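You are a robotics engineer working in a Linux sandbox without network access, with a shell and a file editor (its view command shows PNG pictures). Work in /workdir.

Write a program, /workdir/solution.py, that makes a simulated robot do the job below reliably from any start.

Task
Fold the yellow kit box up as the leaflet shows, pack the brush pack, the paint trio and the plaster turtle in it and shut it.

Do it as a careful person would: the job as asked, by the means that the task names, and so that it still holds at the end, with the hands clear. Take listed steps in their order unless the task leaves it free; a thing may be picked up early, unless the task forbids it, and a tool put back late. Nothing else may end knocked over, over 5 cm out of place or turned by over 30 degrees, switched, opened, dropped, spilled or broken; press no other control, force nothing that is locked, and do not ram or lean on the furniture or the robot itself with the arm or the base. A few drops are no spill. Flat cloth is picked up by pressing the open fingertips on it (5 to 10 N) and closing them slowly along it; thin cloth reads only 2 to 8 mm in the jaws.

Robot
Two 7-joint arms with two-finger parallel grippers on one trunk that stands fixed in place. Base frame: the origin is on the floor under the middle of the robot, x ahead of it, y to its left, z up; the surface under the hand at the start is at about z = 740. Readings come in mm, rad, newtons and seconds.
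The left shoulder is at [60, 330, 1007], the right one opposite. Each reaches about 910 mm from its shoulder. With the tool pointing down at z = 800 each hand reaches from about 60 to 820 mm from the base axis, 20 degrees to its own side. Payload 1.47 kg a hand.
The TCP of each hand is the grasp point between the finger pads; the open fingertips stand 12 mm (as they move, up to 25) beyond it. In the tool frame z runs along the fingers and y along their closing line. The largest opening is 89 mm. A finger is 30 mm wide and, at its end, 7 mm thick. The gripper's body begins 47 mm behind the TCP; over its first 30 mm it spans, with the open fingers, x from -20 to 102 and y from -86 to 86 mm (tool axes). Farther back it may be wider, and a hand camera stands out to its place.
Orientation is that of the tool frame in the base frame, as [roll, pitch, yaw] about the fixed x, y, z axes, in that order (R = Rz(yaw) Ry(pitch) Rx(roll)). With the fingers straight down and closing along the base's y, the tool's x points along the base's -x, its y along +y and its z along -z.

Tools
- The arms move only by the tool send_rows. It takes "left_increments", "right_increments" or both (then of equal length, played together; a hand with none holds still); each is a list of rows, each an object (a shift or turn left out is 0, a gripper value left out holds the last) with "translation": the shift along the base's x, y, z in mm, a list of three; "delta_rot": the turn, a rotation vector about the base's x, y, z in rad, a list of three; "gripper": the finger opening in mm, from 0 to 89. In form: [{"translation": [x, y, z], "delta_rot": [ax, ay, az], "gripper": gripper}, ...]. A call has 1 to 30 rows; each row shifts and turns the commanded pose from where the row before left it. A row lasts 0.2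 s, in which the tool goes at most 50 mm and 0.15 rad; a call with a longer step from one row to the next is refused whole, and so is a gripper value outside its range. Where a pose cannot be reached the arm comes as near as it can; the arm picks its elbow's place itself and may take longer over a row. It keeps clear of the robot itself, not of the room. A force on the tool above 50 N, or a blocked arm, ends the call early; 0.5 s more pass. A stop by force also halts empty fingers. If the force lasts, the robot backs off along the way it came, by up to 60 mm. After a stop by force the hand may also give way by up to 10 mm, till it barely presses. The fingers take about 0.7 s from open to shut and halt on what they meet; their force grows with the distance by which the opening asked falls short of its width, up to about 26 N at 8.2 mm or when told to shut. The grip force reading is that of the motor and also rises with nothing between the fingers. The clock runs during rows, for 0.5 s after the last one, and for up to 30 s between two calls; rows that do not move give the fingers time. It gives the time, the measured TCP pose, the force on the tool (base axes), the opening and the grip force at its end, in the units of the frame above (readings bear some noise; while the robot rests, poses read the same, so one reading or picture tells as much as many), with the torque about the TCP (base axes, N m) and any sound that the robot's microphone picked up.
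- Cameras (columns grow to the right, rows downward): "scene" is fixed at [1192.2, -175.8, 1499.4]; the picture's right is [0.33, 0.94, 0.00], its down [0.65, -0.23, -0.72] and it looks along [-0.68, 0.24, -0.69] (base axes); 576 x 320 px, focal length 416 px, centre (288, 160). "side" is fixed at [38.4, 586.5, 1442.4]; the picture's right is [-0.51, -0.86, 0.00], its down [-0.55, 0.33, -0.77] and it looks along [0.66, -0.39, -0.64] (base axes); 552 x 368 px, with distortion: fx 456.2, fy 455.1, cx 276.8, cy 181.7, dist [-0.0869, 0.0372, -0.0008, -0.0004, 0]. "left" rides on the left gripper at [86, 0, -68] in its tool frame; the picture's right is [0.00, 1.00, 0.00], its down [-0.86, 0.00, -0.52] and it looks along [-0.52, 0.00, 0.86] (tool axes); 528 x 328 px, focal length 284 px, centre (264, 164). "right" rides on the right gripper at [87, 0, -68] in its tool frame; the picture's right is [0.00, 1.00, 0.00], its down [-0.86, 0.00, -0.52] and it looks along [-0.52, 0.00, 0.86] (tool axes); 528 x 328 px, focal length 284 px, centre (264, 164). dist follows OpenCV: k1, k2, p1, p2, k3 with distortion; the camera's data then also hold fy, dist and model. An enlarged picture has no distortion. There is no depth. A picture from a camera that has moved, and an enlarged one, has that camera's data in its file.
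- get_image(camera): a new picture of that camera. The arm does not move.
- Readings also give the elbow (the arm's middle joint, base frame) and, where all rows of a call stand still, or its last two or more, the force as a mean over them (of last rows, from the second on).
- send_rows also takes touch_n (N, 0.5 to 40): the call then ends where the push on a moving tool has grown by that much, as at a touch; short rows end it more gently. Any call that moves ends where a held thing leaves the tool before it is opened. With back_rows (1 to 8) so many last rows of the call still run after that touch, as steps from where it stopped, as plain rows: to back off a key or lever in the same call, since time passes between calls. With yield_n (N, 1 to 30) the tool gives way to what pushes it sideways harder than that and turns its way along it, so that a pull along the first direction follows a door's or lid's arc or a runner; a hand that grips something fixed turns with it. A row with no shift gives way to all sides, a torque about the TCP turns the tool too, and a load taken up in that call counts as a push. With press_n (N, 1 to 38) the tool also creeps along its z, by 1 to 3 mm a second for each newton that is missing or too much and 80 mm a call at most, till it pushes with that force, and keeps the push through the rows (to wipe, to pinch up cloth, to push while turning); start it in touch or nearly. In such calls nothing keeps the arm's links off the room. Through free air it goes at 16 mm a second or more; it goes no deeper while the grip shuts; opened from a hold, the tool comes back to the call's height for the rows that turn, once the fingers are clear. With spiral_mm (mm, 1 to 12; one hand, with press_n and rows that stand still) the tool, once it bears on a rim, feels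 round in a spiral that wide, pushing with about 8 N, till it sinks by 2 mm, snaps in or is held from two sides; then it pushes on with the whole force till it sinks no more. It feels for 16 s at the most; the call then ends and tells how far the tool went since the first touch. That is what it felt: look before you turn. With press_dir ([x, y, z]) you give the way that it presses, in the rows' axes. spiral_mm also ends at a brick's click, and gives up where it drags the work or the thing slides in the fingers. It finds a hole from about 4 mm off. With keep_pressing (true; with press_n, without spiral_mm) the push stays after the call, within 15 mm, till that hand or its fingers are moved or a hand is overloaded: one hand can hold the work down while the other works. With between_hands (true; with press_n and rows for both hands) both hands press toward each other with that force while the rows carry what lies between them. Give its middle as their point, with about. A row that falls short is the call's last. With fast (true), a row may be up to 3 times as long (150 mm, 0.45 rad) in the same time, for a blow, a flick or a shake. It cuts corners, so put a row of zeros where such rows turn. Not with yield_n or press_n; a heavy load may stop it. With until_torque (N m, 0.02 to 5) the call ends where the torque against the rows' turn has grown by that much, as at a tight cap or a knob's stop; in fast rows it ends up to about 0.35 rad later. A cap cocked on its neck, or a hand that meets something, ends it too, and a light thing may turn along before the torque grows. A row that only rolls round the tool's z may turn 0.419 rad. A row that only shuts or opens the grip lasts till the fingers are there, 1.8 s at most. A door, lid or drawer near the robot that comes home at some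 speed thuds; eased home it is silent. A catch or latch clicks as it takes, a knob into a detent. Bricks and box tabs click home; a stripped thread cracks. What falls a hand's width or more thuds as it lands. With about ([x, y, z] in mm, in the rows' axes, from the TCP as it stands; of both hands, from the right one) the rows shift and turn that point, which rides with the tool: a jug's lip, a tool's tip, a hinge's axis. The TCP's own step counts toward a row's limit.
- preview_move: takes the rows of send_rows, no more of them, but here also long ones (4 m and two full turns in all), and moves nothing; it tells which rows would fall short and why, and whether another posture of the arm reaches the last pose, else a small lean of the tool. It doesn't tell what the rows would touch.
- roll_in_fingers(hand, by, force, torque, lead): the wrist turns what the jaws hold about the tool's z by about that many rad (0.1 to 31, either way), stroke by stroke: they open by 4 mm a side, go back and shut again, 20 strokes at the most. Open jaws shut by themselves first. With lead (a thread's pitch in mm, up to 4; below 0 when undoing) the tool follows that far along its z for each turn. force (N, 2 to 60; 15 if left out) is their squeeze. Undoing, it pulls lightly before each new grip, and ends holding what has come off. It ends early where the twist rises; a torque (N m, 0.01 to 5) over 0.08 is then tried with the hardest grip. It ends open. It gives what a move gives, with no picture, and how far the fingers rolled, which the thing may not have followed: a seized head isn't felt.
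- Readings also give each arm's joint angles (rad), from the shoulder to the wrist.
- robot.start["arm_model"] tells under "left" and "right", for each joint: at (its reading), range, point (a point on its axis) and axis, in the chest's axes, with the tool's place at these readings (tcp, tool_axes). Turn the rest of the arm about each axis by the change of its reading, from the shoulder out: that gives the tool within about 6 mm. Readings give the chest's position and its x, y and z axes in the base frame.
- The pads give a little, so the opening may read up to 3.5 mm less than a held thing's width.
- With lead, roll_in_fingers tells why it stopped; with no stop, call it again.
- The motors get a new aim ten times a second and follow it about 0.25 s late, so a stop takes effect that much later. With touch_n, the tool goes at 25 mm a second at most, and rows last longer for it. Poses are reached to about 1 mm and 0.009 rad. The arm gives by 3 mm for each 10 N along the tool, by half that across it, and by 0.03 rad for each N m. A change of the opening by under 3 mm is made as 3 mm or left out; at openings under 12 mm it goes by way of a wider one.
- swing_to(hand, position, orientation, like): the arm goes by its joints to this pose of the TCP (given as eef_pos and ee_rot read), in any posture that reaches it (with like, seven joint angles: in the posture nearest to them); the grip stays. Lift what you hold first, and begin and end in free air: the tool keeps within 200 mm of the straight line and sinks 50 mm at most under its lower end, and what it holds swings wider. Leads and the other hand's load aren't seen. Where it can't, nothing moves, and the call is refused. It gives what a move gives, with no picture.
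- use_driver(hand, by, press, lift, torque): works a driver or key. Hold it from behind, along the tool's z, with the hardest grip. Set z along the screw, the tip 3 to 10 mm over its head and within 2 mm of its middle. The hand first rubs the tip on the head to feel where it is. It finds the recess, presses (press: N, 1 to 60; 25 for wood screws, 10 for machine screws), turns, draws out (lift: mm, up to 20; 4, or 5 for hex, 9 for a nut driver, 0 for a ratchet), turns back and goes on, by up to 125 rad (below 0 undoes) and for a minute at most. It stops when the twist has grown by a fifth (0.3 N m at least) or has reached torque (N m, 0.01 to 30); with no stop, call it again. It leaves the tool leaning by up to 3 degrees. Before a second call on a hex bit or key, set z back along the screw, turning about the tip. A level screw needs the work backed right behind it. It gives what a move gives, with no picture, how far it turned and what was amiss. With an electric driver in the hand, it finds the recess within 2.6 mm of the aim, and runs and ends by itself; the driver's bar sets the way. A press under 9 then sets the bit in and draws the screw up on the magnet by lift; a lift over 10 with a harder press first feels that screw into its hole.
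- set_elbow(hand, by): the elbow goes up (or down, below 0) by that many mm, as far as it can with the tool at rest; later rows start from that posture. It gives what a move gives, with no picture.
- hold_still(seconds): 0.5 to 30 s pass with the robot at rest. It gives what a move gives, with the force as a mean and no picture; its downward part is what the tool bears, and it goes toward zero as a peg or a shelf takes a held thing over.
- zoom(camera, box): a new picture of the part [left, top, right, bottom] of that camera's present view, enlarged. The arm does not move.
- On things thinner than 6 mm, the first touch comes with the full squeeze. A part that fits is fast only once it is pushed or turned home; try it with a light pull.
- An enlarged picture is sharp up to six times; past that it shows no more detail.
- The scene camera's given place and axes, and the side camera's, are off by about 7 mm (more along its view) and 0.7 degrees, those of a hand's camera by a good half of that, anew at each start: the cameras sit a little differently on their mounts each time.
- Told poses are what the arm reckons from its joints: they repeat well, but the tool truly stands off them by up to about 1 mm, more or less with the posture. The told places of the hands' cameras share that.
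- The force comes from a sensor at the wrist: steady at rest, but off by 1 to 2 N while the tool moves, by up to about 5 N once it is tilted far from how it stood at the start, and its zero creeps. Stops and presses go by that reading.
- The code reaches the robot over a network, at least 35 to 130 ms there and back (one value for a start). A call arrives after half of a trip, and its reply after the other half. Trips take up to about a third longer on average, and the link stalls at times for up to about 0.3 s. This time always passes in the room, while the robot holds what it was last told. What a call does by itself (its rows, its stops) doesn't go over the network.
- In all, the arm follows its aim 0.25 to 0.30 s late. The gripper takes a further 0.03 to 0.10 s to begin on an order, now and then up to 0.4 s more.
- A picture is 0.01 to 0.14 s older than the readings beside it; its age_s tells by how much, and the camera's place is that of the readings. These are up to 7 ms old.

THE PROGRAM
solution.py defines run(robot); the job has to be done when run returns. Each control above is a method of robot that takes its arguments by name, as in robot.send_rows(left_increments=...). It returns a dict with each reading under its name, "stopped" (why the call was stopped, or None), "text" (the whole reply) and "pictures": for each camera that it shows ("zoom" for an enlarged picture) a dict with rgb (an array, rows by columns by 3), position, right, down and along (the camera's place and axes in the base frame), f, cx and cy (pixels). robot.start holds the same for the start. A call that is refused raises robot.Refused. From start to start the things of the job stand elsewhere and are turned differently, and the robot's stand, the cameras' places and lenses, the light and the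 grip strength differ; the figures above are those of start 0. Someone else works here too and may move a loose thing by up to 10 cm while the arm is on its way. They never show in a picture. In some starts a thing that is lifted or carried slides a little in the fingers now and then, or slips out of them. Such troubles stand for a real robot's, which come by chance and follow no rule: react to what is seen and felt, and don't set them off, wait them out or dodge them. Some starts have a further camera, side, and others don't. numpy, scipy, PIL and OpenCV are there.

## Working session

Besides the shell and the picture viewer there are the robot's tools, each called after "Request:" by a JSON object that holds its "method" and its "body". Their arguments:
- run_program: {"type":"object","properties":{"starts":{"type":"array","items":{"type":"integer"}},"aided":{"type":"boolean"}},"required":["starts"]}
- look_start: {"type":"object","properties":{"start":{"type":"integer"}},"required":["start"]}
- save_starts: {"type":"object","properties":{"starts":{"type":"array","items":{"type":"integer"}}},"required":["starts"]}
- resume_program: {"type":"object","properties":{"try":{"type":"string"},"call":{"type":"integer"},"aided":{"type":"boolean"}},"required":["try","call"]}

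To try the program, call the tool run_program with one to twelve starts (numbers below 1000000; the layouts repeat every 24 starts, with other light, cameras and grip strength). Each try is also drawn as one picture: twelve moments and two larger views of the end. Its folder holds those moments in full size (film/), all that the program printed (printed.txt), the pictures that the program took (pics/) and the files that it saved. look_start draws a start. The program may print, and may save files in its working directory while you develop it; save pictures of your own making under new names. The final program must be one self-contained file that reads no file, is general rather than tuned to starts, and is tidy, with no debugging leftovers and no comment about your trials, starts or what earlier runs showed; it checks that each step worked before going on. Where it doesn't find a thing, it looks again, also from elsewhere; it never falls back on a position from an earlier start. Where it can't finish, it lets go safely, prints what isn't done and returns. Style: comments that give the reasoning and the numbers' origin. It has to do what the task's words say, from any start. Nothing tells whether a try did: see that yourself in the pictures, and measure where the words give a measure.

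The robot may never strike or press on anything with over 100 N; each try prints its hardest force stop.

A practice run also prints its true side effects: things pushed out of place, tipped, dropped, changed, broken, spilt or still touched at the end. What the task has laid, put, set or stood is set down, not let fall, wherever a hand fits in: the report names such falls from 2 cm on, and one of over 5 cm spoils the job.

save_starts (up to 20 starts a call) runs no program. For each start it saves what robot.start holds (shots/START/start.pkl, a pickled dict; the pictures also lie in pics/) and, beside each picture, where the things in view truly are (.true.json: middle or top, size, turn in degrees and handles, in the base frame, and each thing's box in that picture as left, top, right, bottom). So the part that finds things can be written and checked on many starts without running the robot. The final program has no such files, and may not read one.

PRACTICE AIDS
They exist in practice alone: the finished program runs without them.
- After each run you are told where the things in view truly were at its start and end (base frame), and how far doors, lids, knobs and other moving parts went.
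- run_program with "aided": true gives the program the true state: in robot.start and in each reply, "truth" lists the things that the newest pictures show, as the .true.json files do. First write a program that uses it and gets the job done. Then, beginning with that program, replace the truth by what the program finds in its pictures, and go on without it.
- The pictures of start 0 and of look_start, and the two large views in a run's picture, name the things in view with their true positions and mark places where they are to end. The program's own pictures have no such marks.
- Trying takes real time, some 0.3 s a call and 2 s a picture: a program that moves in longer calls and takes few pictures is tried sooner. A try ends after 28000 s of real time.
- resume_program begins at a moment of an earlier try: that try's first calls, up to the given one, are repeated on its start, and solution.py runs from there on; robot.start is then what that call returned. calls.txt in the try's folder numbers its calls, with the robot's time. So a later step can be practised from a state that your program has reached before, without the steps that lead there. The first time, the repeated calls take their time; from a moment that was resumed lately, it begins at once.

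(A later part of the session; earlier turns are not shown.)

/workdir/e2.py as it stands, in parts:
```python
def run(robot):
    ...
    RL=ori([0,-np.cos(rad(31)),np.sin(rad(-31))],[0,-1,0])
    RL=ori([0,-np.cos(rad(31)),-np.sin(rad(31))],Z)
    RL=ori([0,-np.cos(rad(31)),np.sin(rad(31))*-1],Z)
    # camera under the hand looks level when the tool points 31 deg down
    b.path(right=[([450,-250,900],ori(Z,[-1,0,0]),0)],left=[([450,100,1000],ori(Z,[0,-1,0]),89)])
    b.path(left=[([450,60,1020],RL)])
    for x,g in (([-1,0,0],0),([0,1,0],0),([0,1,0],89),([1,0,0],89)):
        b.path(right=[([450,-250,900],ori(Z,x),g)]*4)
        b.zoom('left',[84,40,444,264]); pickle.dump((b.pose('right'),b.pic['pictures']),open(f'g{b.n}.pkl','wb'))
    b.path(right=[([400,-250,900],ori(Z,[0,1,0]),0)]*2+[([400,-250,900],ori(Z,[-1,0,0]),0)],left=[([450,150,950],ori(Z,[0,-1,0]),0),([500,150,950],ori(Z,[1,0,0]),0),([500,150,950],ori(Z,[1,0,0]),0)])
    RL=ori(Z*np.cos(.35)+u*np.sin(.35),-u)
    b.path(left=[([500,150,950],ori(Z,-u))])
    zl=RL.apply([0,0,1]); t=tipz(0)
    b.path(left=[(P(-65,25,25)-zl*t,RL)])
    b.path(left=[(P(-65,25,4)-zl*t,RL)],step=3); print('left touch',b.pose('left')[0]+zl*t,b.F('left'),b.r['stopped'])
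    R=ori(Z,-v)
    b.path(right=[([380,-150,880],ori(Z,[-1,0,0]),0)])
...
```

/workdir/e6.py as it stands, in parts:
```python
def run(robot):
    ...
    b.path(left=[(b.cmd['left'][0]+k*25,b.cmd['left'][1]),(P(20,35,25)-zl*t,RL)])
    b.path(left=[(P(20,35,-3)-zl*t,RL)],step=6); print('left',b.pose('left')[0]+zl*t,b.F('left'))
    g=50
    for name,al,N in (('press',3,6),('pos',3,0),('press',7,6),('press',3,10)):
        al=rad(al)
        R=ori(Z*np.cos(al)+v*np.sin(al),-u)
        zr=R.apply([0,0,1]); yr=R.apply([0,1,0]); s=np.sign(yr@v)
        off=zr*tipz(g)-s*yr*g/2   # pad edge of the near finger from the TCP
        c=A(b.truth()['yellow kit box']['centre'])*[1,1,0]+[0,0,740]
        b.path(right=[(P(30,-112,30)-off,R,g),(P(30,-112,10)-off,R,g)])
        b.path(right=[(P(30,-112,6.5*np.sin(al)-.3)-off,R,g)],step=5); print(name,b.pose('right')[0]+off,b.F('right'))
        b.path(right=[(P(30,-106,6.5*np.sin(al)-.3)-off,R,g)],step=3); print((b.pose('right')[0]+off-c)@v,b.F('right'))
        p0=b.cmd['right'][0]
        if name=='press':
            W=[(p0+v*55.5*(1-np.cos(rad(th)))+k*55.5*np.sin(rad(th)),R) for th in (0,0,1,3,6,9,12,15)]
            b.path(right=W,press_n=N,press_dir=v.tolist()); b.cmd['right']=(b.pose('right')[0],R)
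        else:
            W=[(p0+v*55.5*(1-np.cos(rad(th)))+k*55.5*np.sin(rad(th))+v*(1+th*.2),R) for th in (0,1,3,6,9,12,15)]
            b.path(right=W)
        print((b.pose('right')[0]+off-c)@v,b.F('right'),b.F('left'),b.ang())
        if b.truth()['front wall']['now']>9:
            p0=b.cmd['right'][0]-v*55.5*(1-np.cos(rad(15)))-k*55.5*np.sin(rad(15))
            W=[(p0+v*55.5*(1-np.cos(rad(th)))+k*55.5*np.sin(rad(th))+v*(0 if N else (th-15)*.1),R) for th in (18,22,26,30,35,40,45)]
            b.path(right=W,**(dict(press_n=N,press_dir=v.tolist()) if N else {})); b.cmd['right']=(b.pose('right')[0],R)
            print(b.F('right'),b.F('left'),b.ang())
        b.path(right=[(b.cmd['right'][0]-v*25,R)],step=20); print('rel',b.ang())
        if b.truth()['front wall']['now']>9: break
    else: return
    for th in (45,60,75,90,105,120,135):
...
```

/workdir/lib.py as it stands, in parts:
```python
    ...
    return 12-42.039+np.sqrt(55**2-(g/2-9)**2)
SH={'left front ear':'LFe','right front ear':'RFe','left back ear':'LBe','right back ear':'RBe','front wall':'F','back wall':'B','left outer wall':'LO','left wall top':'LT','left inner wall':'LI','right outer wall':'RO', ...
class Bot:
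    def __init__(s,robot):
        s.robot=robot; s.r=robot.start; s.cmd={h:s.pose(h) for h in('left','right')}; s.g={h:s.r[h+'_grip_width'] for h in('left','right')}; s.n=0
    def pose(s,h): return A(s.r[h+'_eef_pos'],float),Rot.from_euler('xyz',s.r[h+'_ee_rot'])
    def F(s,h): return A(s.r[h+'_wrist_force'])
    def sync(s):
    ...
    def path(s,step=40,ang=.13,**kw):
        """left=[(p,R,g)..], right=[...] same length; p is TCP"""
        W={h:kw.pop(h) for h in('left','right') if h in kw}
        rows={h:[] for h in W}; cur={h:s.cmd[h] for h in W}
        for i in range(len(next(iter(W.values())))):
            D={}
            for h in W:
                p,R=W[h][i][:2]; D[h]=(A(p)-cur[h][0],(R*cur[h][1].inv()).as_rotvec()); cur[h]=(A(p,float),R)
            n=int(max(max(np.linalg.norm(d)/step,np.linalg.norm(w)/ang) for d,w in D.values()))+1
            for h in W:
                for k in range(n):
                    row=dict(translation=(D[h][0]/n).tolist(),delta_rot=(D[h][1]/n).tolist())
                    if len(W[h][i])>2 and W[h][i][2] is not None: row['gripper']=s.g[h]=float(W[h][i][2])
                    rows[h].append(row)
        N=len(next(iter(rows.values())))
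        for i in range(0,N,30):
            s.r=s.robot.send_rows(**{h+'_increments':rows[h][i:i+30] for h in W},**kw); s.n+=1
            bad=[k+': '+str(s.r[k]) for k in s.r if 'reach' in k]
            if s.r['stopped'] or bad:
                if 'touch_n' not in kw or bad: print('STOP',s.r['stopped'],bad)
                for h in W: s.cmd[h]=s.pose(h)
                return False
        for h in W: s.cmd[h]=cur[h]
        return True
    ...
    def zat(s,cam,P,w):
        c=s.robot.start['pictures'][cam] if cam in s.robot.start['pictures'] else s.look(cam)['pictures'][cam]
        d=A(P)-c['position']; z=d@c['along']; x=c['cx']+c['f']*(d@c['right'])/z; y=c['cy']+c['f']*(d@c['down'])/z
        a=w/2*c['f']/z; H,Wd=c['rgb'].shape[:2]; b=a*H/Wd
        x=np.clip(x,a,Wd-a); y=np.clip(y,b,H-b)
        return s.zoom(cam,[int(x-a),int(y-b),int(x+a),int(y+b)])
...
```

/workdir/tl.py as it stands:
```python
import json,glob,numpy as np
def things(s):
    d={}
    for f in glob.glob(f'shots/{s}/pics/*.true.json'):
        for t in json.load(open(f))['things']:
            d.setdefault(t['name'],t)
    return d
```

View /workdir/v/b.png

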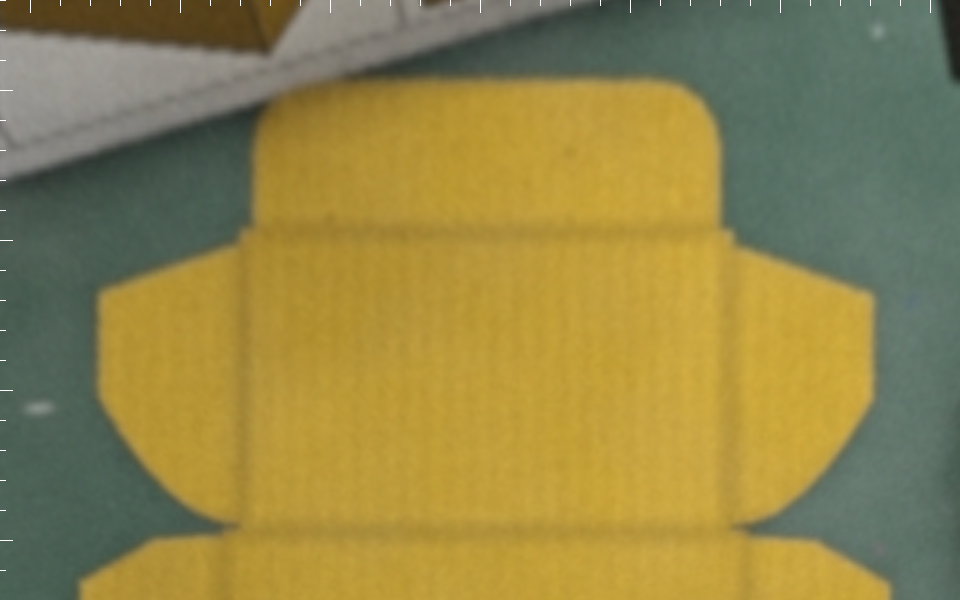

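```bash
cd /workdir; cat > lsim.py <<'E'
"""My own rough model of the job (floating grippers + IK check), same API as the real robot."""
import numpy as np, mujoco, pickle, cv2, os
from scipy.spatial.transform import Rotation as Rot, Slerp
from tl import things
A=np.array
PAR=dict(T=1.6,rho=0.45,My=0.16,dy=23.,mut=0.45,muc=0.4,lo=-100,hi=178,lidlatch=False)
def mir(p,s): return [(x,s*y) for x,y in p]
def rect(x0,x1,y): return [(x0,-y),(x1,-y),(x1,y),(x0,y)]
EAR=[(53.3,88.5),(53.3,131.5),(58,135.3),(90.5,135.3),(105,111),(106.3,88.5)]
WING=[(-109.5,82.5),(-111,91),(-120,105),(-134,118),(-153,129.4),(-188,129.4),(-204.2,82.5)]
TUCK=[(-209.6,-78),(-209.6,78),(-240,78),(-252,73),(-260.4,58),(-260.4,-58),(-252,-73),(-240,-78)]
PAN={'base':(None,None,None,0,rect(-52,52,90.8)),
 'front wall':('base',(52,0),(1,0),177,rect(52,107.7,88.5)),'back wall':('base',(-52,0),(-1,0),177,rect(-108.2,-52,88.5)),
 'lid':('back wall',(-108.2,0),(-1,0),165,rect(-209.6,-108.2,82.5)),'tuck flap':('lid',(-209.6,0),(-1,0),156,TUCK)}
for n,s in(('right',1),('left',-1)):
    PAN[n+' front ear']=('front wall',(80,s*88.5),(0,s),53,mir(EAR,s))
    PAN[n+' back ear']=('back wall',(-80,s*88.5),(0,s),53,[(-x,y) for x,y in mir(EAR,s)])
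    PAN[n+' lid wing']=('lid',(-158,s*82.5),(0,s),95,mir(WING,s))
    PAN[n+' outer wall']=('base',(0,s*90.8),(0,s),104,mir([(-52,90.8),(52,90.8),(52,146.8),(-52,146.8)],s))
    PAN[n+' wall top']=(n+' outer wall',(0,s*146.8),(0,s),99,mir([(-49.5,146.8),(49.5,146.8),(49.5,151.7),(-49.5,151.7)],s))
    PAN[n+' inner wall']=(n+' wall top',(0,s*151.7),(0,s),99,mir([(-49.3,151.7),(49.3,151.7),(46.7,205),(-46.7,205)],s))
ITEMS={'brush pack':((115,22,16),'0.1 0.2 0.7 1',.02),'paint trio':((74,22,18),'0.8 0.8 0.8 1',.025),'plaster turtle':((50,40,19),'0.85 0.85 0.85 1',.03)}
def tipz(g): return 12.2-42.039+np.sqrt(55**2-(g/2-9)**2)
def f3(v,k=1e-3): return ' '.join('%.6f'%(x*k) for x in v)
def xml(P,edge,leaf):
    T=P['T']; meshes=[]
    def body(n,org):
        par,piv,d,L,poly=PAN[n]; piv=piv or (0,0)
        v=[(x-piv[0],y-piv[1],z) for x,y in poly for z in(-T/2,T/2)]
        meshes.append(f'<mesh name="{n}" vertex="{" ".join(f3(p) for p in v)}"/>')
        area=cv2.contourArea(A(poly,'f4'))*1e-6
        s=f'<body name="{n}" pos="{f3((piv[0]-org[0],piv[1]-org[1],0))}">'
        if par:
            k=P['My']*L*1e-3/np.radians(P['dy'])
            hi=P['hi'] if 'top' not in n and 'inner' not in n else P.get('hi2',110)
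            s+=f'<joint name="{n}" axis="{f3(np.cross((*d,0),(0,0,1)),1)}" stiffness="{k}" damping="{k*.03}" armature="1e-5" range="{P["lo"]} {hi}"/>'
        else: s+='<freejoint name="base"/>'
        s+=f'<geom name="{n}" type="mesh" mesh="{n}" mass="{area*P["rho"]}" friction="{P["muc"]}" rgba=".8 .62 .15 1" contype="1" conaffinity="7"/>'
        return s+''.join(body(c,piv) for c in PAN if PAN[c][0]==n)+'</body>'
    def box(n,lo,hi,c='.12 .12 .12 1',fr=.8,extra=''):
        lo=A(lo,float);hi=A(hi,float); return f'<geom name="{n}" type="box" pos="{f3((lo+hi)/2)}" size="{f3(abs(hi-lo)/2)}" rgba="{c}" friction="{fr}" mass="0" {extra}/>'
    def hand(h):
        e='contype="2" conaffinity="5"'; W='.9 .9 .9 1'
        meshes.append(f'<mesh name="{h}b" vertex="'+' '.join(f3((a*x,b*y,z)) for x,y,z in((25,50,-47),(32,52,-90),(37,46,-150)) for a in(1,-1) for b in(1,-1))+'"/>')
        s=f'<body name="{h}" gravcomp="1"><inertial pos="0 0 0" mass="1" diaginertia=".004 .004 .004"/>'
        for a in('1 0 0','0 1 0','0 0 1'): s+=f'<joint name="{h}{a}" type="slide" axis="{a}" stiffness="{3800 if a[-1]=="1" else 5000}" damping="130"/>'
        s+=f'<joint name="{h}ball" type="ball" stiffness="33" damping=".7"/><geom name="{h} body" type="mesh" mesh="{h}b" rgba="{W}" mass="0" {e}/>'
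        s+=box(h+' lump',(-58,-18,-118),(-30,18,-82),extra=e)+f'<geom name="{h} cam" type="box" pos=".093 0 -.082" size=".012 .013 .012" euler="0 -31 0" rgba=".1 .1 .1 1" mass="0" group="1" {e}/>'
        s+=f'<geom name="{h} rod" type="capsule" fromto=".035 0 -.12 .085 0 -.09" size=".005" rgba=".1 .1 .1 1" mass="0" group="1" {e}/><geom name="{h} wrist" type="cylinder" fromto="0 0 -.15 0 0 -.29" size=".042" rgba="{W}" mass="0" {e}/>'
        for q in(1,-1):
            meshes.append(f'<mesh name="{h}k{q}" vertex="'+' '.join(f3((a*7,q*y,z)) for y,z in((4,-38),(15,-38),(36,-72),(28,-66),(4,-50)) for a in(1,-1))+'"/>')
            s+=f'<body name="{h}f{q}" gravcomp="1"><inertial pos="0 0 0" mass=".1" diaginertia="1e-4 1e-4 1e-4"/><joint name="{h}y{q}" type="slide" axis="0 {q} 0" damping="60"/><joint name="{h}z{q}" type="slide" axis="0 0 1" stiffness="40000" damping="130"/>'
            s+=box(f'{h} pad{q}',(-15,0,-38),(15,q*3,0),fr=1,extra=e)+box(f'{h} plate{q}',(-15.5,q*2,-41),(15.5,q*6.5,0),extra=e)+box(f'{h} rib{q}',(-8,q*6,-41),(8,q*12.5,-11),extra=e)
            s+=f'<geom name="{h} knuckle{q}" type="mesh" mesh="{h}k{q}" mass="0" rgba=".12 .12 .12 1" {e}/></body>'
        return s+'</body>'
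    W=body('base',(0,0))+hand('left')+hand('right')
    for n,(sz,c,m) in ITEMS.items(): W+=f'<body name="{n}"><freejoint name="{n}"/><geom name="{n}" type="box" size="{f3(A(sz)/2)}" mass="{m}" rgba="{c}" friction=".5" contype="1" conaffinity="7"/></body>'
    e='contype="4" conaffinity="3"'
    W+=box('table',(edge,-700,710),(edge+750,700,740),'.3 .43 .36 1',P['mut'],e)+box('platform',(-60,-450,690),(170,450,740),extra=e)+box('floor',(-3000,-3000,-10),(3000,3000,0),'.75 .77 .82 1',extra=e)
    W+=f'<geom name="leaflet" type="box" pos="{f3((leaf+80,130,873))}" size=".002 .205 .145" euler="0 33 0" rgba=".7 .7 .7 1" {e}/>'
    act=''.join(f'<position name="{h}y{q}" joint="{h}y{q}" kp="20000" forcerange="-26 26"/>' for h in('left','right') for q in(1,-1))
    eq=''.join(f'<joint joint1="{h}y1" joint2="{h}y-1" solref=".003 1"/>' for h in('left','right'))
    return f'''<mujoco><option timestep="0.001" integrator="implicitfast" cone="elliptic" impratio="10"><flag multiccd="enable"/></option>
<default><geom solref=".003 1" solimp=".98 .999 .0005"/></default><asset>{"".join(meshes)}</asset><worldbody>{W}</worldbody><actuator>{act}</actuator><equality>{eq}</equality></mujoco>'''
class Arm:
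    def __init__(s,m,chest):
        s.q=A(m['at']); s.q0=s.q.copy(); s.rng=A(m['range']); s.P=A(m['point'])+chest; s.W=A(m['axis']); s.W/=np.linalg.norm(s.W,axis=1)[:,None]; s.tcp=A(m['tcp'])+chest; s.R=Rot.from_matrix(A(m['tool_axes']).T).as_matrix()
    def fk(s,q):
        R=np.eye(3); t=np.zeros(3); P=[];W=[]; Rs=Rot.from_rotvec(s.W*(q-s.q0)[:,None]).as_matrix()
        for i in range(7):
            P.append(R@s.P[i]+t); W.append(R@s.W[i]); t=t+R@(s.P[i]-Rs[i]@s.P[i]); R=R@Rs[i]
        return R@s.tcp+t,R@s.R,A(P),A(W)
    def ik(s,p,R,q=None):
        q=(s.q if q is None else q).copy()
        for it in range(25):
            p0,R0,P,W=s.fk(q); e=np.r_[(p-p0)/300,Rot.from_matrix(R@R0.T).as_rotvec()]
            if it>1 and np.abs(e).max()<3e-4: break
            J=np.vstack([np.cross(W,p0-P).T/300,W.T]); Ji=J.T@np.linalg.inv(J@J.T+1e-4*np.eye(6))
            g=np.zeros(7)
            if it==0:
                tgt=unit_(A([0,np.sign(P[0,1])*.35,1.])); g=np.r_[np.cross(W[:3],P[3]-P[:3])@tgt/300,0,0,0,0]*.15
            dq=Ji@e+(np.eye(7)-Ji@J)@g; dq*=min(1,.3/np.abs(dq).max()); q=np.clip(q+dq,s.rng[:,0],s.rng[:,1])
        return q,np.linalg.norm(e[:3])*300,np.linalg.norm(e[3:])
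    def caps(s):
        p,R,P,W=s.fk(s.q); z=R[:,2]
        return [('fore',P[3],P[4],55),('w',P[4],P[6]-z*97,50),('w2',P[6]-z*110,P[6],45),('up',P[1],P[3],60)]+[('body',p-z*140+R[:,1]*k,p-z*75+R[:,1]*k,33) for k in(-20,20)]+[('cam',p-z*120+R[:,0]*35,p-z*82+R[:,0]*92,18),('lump',p-z*100-R[:,0]*38,p-z*100-R[:,0]*39,22),('fing',p-z*50,p+z*10,20)]
def unit_(v): return v/np.linalg.norm(v)
def segd(a,b,c,d):
    t=np.linspace(0,1,12)[:,None]; X=a+(b-a)*t; u=d-c; k=np.clip((X-c)@u/(u@u),0,1); return np.linalg.norm(X-c-k[:,None]*u,axis=1).min()
class Refused(Exception): pass
class Robot:
    Refused=Refused
    def __init__(s,start,box=None,items=None,edge=None,seed=0,camerr=True,**par):
        s.P=P={**PAR,**par}; st=pickle.load(open(f'/workdir/shots/{start}/start.pkl','rb')); th=things(start); s.st=st; s.rs=np.random.RandomState(seed)
        s.edge=edge or [350,450,350,400,300,400,400,350,350,350,400,350,400,350,300,350,250,350,400,350,400,300,450,400][start]
        s.m=m=mujoco.MjModel.from_xml_string(xml(P,s.edge,s.edge+440)); s.d=d=mujoco.MjData(m)
        b=th['yellow kit box']; x,y,yaw=box or (*b['centre'][:2],b['yaw']-90)
        d.joint('base').qpos=[x/1e3,y/1e3,.74+P['T']/2e3,*Rot.from_euler('z',yaw,degrees=True).as_quat(scalar_first=True)]
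        for n in ITEMS:
            x,y,yaw=(items or {}).get(n) or (*th[n]['centre'][:2],th[n]['yaw'])
            d.joint(n).qpos=[x/1e3,y/1e3,.742+ITEMS[n][0][2]/2e3,*Rot.from_euler('z',yaw,degrees=True).as_quat(scalar_first=True)]
        s.H=('left','right'); s.arm={h:Arm(st['arm_model'][h],A(st['chest position'])) for h in s.H}
        s.cmd={h:(A(st[h+'_eef_pos']),Rot.from_euler('xyz',st[h+'_ee_rot'])) for h in s.H}; s.g={h:88.7 for h in s.H}; s.gc=dict(s.g)
        s.ad={h:m.joint(h+'1 0 0').qposadr[0] for h in s.H}; s.bias={h:s.rs.randn(3)*P.get('bias',.3) for h in s.H}
        s.cerr={h:(s.rs.randn(3)*2.5*camerr,Rot.from_rotvec(s.rs.randn(3)*.005*camerr)) for h in('left','right','scene','side')}
        s.hq=A([m.joint(n).qposadr[0] for n in PAN if n!='base']); s.dy=np.radians(P['dy'])
        for h in s.H:
            s.aim(h,*s.cmd[h]); a=s.ad[h]; d.qpos[a:a+7]=m.qpos_spring[a:a+7]
            for q in(1,-1): d.joint(f'{h}y{q}').qpos=.0443; d.joint(f'{h}z{q}').qpos=.0122
        s.lock={}; s.sounds=[]; s.calls=0; s.hits={}; s.film=[]; s.minarm=(999,); s.maxF=0; s.auto=None; s.npic=0
        s.gn=[m.geom(i).name for i in range(m.ngeom)]
        s.tick(10); s.start=s.read(); s.start['arm_model']=st['arm_model']; s.start['pictures']=LazyPics(s)
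    def aim(s,h,p,R):
        a=s.ad[h]; s.m.qpos_spring[a:a+3]=(p+s.bias[h])/1e3; s.m.qpos_spring[a+3:a+7]=R.as_quat(scalar_first=True)
    def tick(s,n=1):
        m,d=s.m,s.d
        for i in range(n):
            for k,h in enumerate(s.H):
                s.g[h]+=np.clip(s.gc[h]-s.g[h],-1.27,1.27); a=s.ad[h]+7; w=(d.qpos[a]+d.qpos[a+2])*1e3
                d.ctrl[2*k:2*k+2]=(s.g[h] if s.g[h]>.5 else -1.)/2e3; m.qpos_spring[[a+1,a+3]]=tipz(np.clip(w,0,89))/1e3
            for j in range(2):
                mujoco.mj_step(m,d,nstep=5); q=d.qpos[s.hq]; m.qpos_spring[s.hq]=np.clip(m.qpos_spring[s.hq],q-s.dy,q+s.dy)
            s.latches()
    def latches(s):
        d=s.d
        for n,sg in(('right',1),('left',-1)):
            a=[d.joint(n+k).qpos[0] for k in(' outer wall',' wall top',' inner wall')]
            if n not in s.lock and a[1]+a[2]>2.5:
                y=90.8+56*np.cos(a[0])+4.9*np.cos(a[0]+a[1])+53.3*np.cos(sum(a))
                if y>83.5 and abs(a[0]-1.57)<.2:
                    s.lock[n]=1; s.sounds.append('click')
            if n in s.lock:
                for k in(' outer wall',' wall top',' inner wall'):
                    j=s.m.joint(n+k); s.m.qpos_spring[j.qposadr[0]]=np.pi/2; s.m.jnt_stiffness[j.id]=.5
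    def pose(s,h):
        a=s.ad[h]; return s.d.qpos[a:a+3]*1e3-s.bias[h],Rot.from_quat(s.d.qpos[a+3:a+7],scalar_first=True)
    def force(s,h):
        mujoco.mj_rnePostConstraint(s.m,s.d); i=s.m.body(h).id; return s.d.cfrc_ext[i:i+3,3:].sum(0)
    def note(s):
        d=s.d; f=np.zeros(6)
        for i in range(d.ncon):
            a,b=(s.gn[g] for g in d.contact.geom[i])
            for a,b in((a,b),(b,a)):
                w=a.split()
                if w[0] in s.H and len(w)==2 and (w[1][:3] not in('pad','pla','rib') or b in('leaflet','platform')):
                    mujoco.mj_contactForce(s.m,d,i,f); s.hits[a,b]=max(s.hits.get((a,b),0),f[0])
    def truth(s):
        d=s.d; o=[]
        for n in list(PAN)+list(ITEMS):
            b=d.body(n); M=b.xmat.reshape(3,3); yaw=np.degrees(np.arctan2(M[1,0],M[0,0]))
            t=dict(name=n if n in ITEMS else 'yellow kit box'+('' if n=='base' else ' '+n),centre=np.round(b.xpos*1e3,1).tolist(),tilt=round(np.degrees(np.arccos(min(1,M[2,2]))),1),yaw=round((yaw+90*(n=='base')+180)%360-180,1))
            if n in PAN and n!='base': t['now']=np.degrees(d.joint(n).qpos[0])
            o.append(t)
        return o
    def read(s,stopped=None):
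        r=dict(stopped=stopped,text='',t=s.d.time,truth=s.truth(),pictures={})
        for h in s.H:
            p,R=s.pose(h); a=s.ad[h]+7
            r.update({h+'_eef_pos':p.tolist(),h+'_ee_rot':R.as_euler('xyz').tolist(),h+'_wrist_force':(s.force(h)+s.rs.randn(3)*.15).tolist(),h+'_wrist_torque':[0,0,0],h+'_grip_width':max(0,(s.d.qpos[a]+s.d.qpos[a+2])*1e3),h+'_grip_force':abs(s.d.actuator_force[2*s.H.index(h)]),h+'_joint angles':s.arm[h].q.tolist(),h+'_elbow':s.arm[h].fk(s.arm[h].q)[2][3].tolist()})
        if s.sounds: r['sound']=', '.join(s.sounds); r['text']='sound: '+r['sound']; s.sounds=[]
        return r
    def send_rows(s,left_increments=None,right_increments=None,touch_n=None,fast=False,**kw):
        assert not kw,kw
        rows={h:r for h,r in zip(s.H,(left_increments,right_increments)) if r}; N=len(next(iter(rows.values()))); s.calls+=1
        assert 1<=N<=30 and all(len(r)==N for r in rows.values())
        F0={h:s.force(h) for h in s.H}; stop=None; extra={}
        for i in range(N):
            st={}; n=20
            for h in rows:
                w=rows[h][i]; t=A(w.get('translation',[0,0,0]),float); rv=A(w.get('delta_rot',[0,0,0]),float); p,R=s.cmd[h]; z=R.apply([0,0,1])
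                lim=.419 if np.linalg.norm(np.cross(rv,z))<1e-3 else .15
                if np.linalg.norm(t)>50 or np.linalg.norm(rv)>lim or not 0<=w.get('gripper',0)<=89: raise Refused(f'row {i} {w}')
                q,ep,er=s.arm[h].ik(p+t,(Rot.from_rotvec(rv)*R).as_matrix())
                if ep>2 or er>.02: extra[h+' hand out of reach']=f'row {i} short {ep:.0f} {er:.2f} q={np.round(q,2)} p={np.round(p+t)}'; t=t*0; rv=rv*0
                else: s.arm[h].q=q
                if 'gripper' in w:
                    s.gc[h]=w['gripper']
                    if not t.any() and not rv.any(): n=max(n,int(abs(s.gc[h]-s.g[h])/1.27)+5)
                if touch_n: n=max(n,int(np.linalg.norm(t)/.25))
                st[h]=(p,R,t,rv)
            for k in range(1,n+1):
                for h,(p,R,t,rv) in st.items(): s.cmd[h]=(p+t*k/n,Rot.from_rotvec(rv*k/n)*R if rv.any() else R); s.aim(h,*s.cmd[h])
                s.tick()
                if k%4==0:
                    s.note()
                    for h in st:
                        F=s.force(h); s.maxF=max(s.maxF,np.linalg.norm(F))
                        if np.linalg.norm(F)>50: stop=f'force above 50 N ({h})'
                        if touch_n and st[h][2].any() and np.linalg.norm(F-F0[h])>touch_n: stop=f'stopped ({h} hand): the force on the tool changed by as much as was asked'
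                    if stop: break
            dd=min((segd(a[1],a[2],b[1],b[2])-a[3]-b[3],a[0],b[0],s.calls) for a in s.arm['left'].caps() for b in s.arm['right'].caps()); s.minarm=min(s.minarm,dd)
            if s.auto and i%s.auto==s.auto-1: s.snap(f'{s.calls}.{i}')
            if stop or extra: break
        if stop:
            for h in rows: s.cmd[h]=(s.pose(h)[0],s.cmd[h][1]); s.aim(h,*s.cmd[h])
        s.tick(50); r=s.read(stop); r.update(extra); return r
    def hold_still(s,seconds): s.calls+=1; s.tick(int(seconds*100)); return s.read()
    def render(s,pos,M,f,cx,cy,W,H,grp=(1,1,0,0,0,0)):
        X,Y=np.meshgrid((np.arange(W)+.5-cx)/f,(np.arange(H)+.5-cy)/f); V=np.dstack([X,Y,X*0+1]).reshape(-1,3)@M.T; V/=np.linalg.norm(V,axis=1)[:,None]
        n=len(V); gid=np.zeros(n,'i4'); dist=np.zeros(n); nrm=np.zeros(n*3); mujoco.mj_kinematics(s.m,s.d)
        mujoco.mj_multiRay(s.m,s.d,pos/1e3,V.ravel(),A(grp,'u1'),1,-1,gid,dist,nrm,n,10.)
        sh=.72+.28*(nrm.reshape(-1,3)@unit_(A([.45,.3,.85]))); c=s.m.geom_rgba[gid,:3]*sh[:,None]; c[gid<0]=.8
        s.gid=gid.reshape(H,W); return (c.reshape(H,W,3)*255).astype('u1')
    def view(s,eye,at,f=700,W=400,H=300):
        z=unit_(A(at,float)-eye); x=unit_(np.cross(z,[0,0,1])); im=s.render(A(eye,float),np.column_stack([x,np.cross(z,x),z]),f,W/2,H/2,W,H)
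        g=s.gid; e=(g!=np.roll(g,1,0))|(g!=np.roll(g,1,1)); im[e]=im[e]*.45+20; return im
    def snap(s,name='',eye=None):
        c=s.d.body('base').xpos*1e3; im=s.view(c+(eye if eye is not None else getattr(s,'eye',A([330,-330,330]))),c+[-20,0,55],f=560)
        cv2.putText(im,name,(3,12),0,.45,(255,0,0)); s.film.append(im)
    def sheet(s,f='v/a.png',cols=4):
        ims=s.film+[s.film[0]*0]*(-len(s.film)%cols); cv2.imwrite(f,np.vstack([np.hstack(ims[i:i+cols]) for i in range(0,len(ims),cols)])[:,:,::-1])
    def cam(s,camera,box=None):
        if camera in s.H:
            p,R=s.pose(camera); R=R.as_matrix(); pos=p+R@[86.5,0,-68]; M=R@A([[0,1,0],[-.8565,0,-.5161],[-.5161,0,.8565]]).T; f,cx,cy,W,H=284.5,264,164,528,328
        else:
            c=s.st['pictures'][camera]; pos=c['position']; M=np.column_stack([c['right'],c['down'],c['along']]); f,cx,cy=c['f'],c['cx'],c['cy']; H,W=c['rgb'].shape[:2]
        if box:
            k=min(W/(box[2]-box[0]),H/(box[3]-box[1])); f*=k; cx=W/2-k*((box[0]+box[2])/2-cx); cy=H/2-k*((box[1]+box[3])/2-cy)
        dp,dR=s.cerr[camera]; im=s.render(pos+M@dp+s.bias.get(camera,0),M@dR.as_matrix(),f,cx,cy,W,H,(1,0,0,0,0,0) if camera in s.H else (1,1,0,0,0,0))
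        im=np.clip(cv2.GaussianBlur(im,(0,0),.8)+s.rs.randn(H,W,3)*2,0,255).astype('u1'); s.npic+=1
        return dict(rgb=im,position=pos,right=M[:,0],down=M[:,1],along=M[:,2],f=f,cx=cx,cy=cy,age_s=0.03)
    def get_image(s,camera): s.calls+=1; return dict(stopped=None,text='',truth=s.truth(),pictures={camera:s.cam(camera)})
    def zoom(s,camera,box): s.calls+=1; return dict(stopped=None,text='',truth=s.truth(),pictures={'zoom':s.cam(camera,box)})
    def report(s):
        print(f't={s.d.time:.0f} calls={s.calls} pics={s.npic} maxF={s.maxF:.0f} minarm={s.minarm} hits=',{k:round(v,1) for k,v in s.hits.items()}); s.hits={}; s.minarm=(999,)
    def save(s,f): pickle.dump((s.d.qpos.copy(),s.m.qpos_spring.copy(),s.cmd,s.g,s.gc,{h:s.arm[h].q for h in s.H},s.lock,s.d.time),open(f,'wb'))
    def load(s,f):
        s.d.qpos[:],s.m.qpos_spring[:],s.cmd,s.g,s.gc,q,s.lock,s.d.time=pickle.load(open(f,'rb'))
        for h in s.H: s.arm[h].q=q[h]
        s.tick(5); s.start={**s.start,**s.read()}
class LazyPics(dict):
    def __init__(s,r): s.r=r
    def __missing__(s,k): s[k]=s.r.cam(k); return s[k]
    def __contains__(s,k): return True
E
python3 - <<'E'
import time,lsim,numpy as np
t=time.time(); r=lsim.Robot(0); print(time.time()-t)
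t=time.time(); r.hold_still(2); print(time.time()-t, r.d.ncon)
t=time.time(); r.snap(); print(time.time()-t)
t=time.time(); c=r.cam('left'); print(time.time()-t)
import cv2
r.film.append(cv2.resize(c['rgb'],(400,300))); r.film.append(cv2.resize(r.cam('scene')['rgb'],(400,300))); r.sheet(cols=3)
E
```

```text
0.03082275390625
0.22037649154663086 76
0.07834005355834961
0.08565473556518555
```

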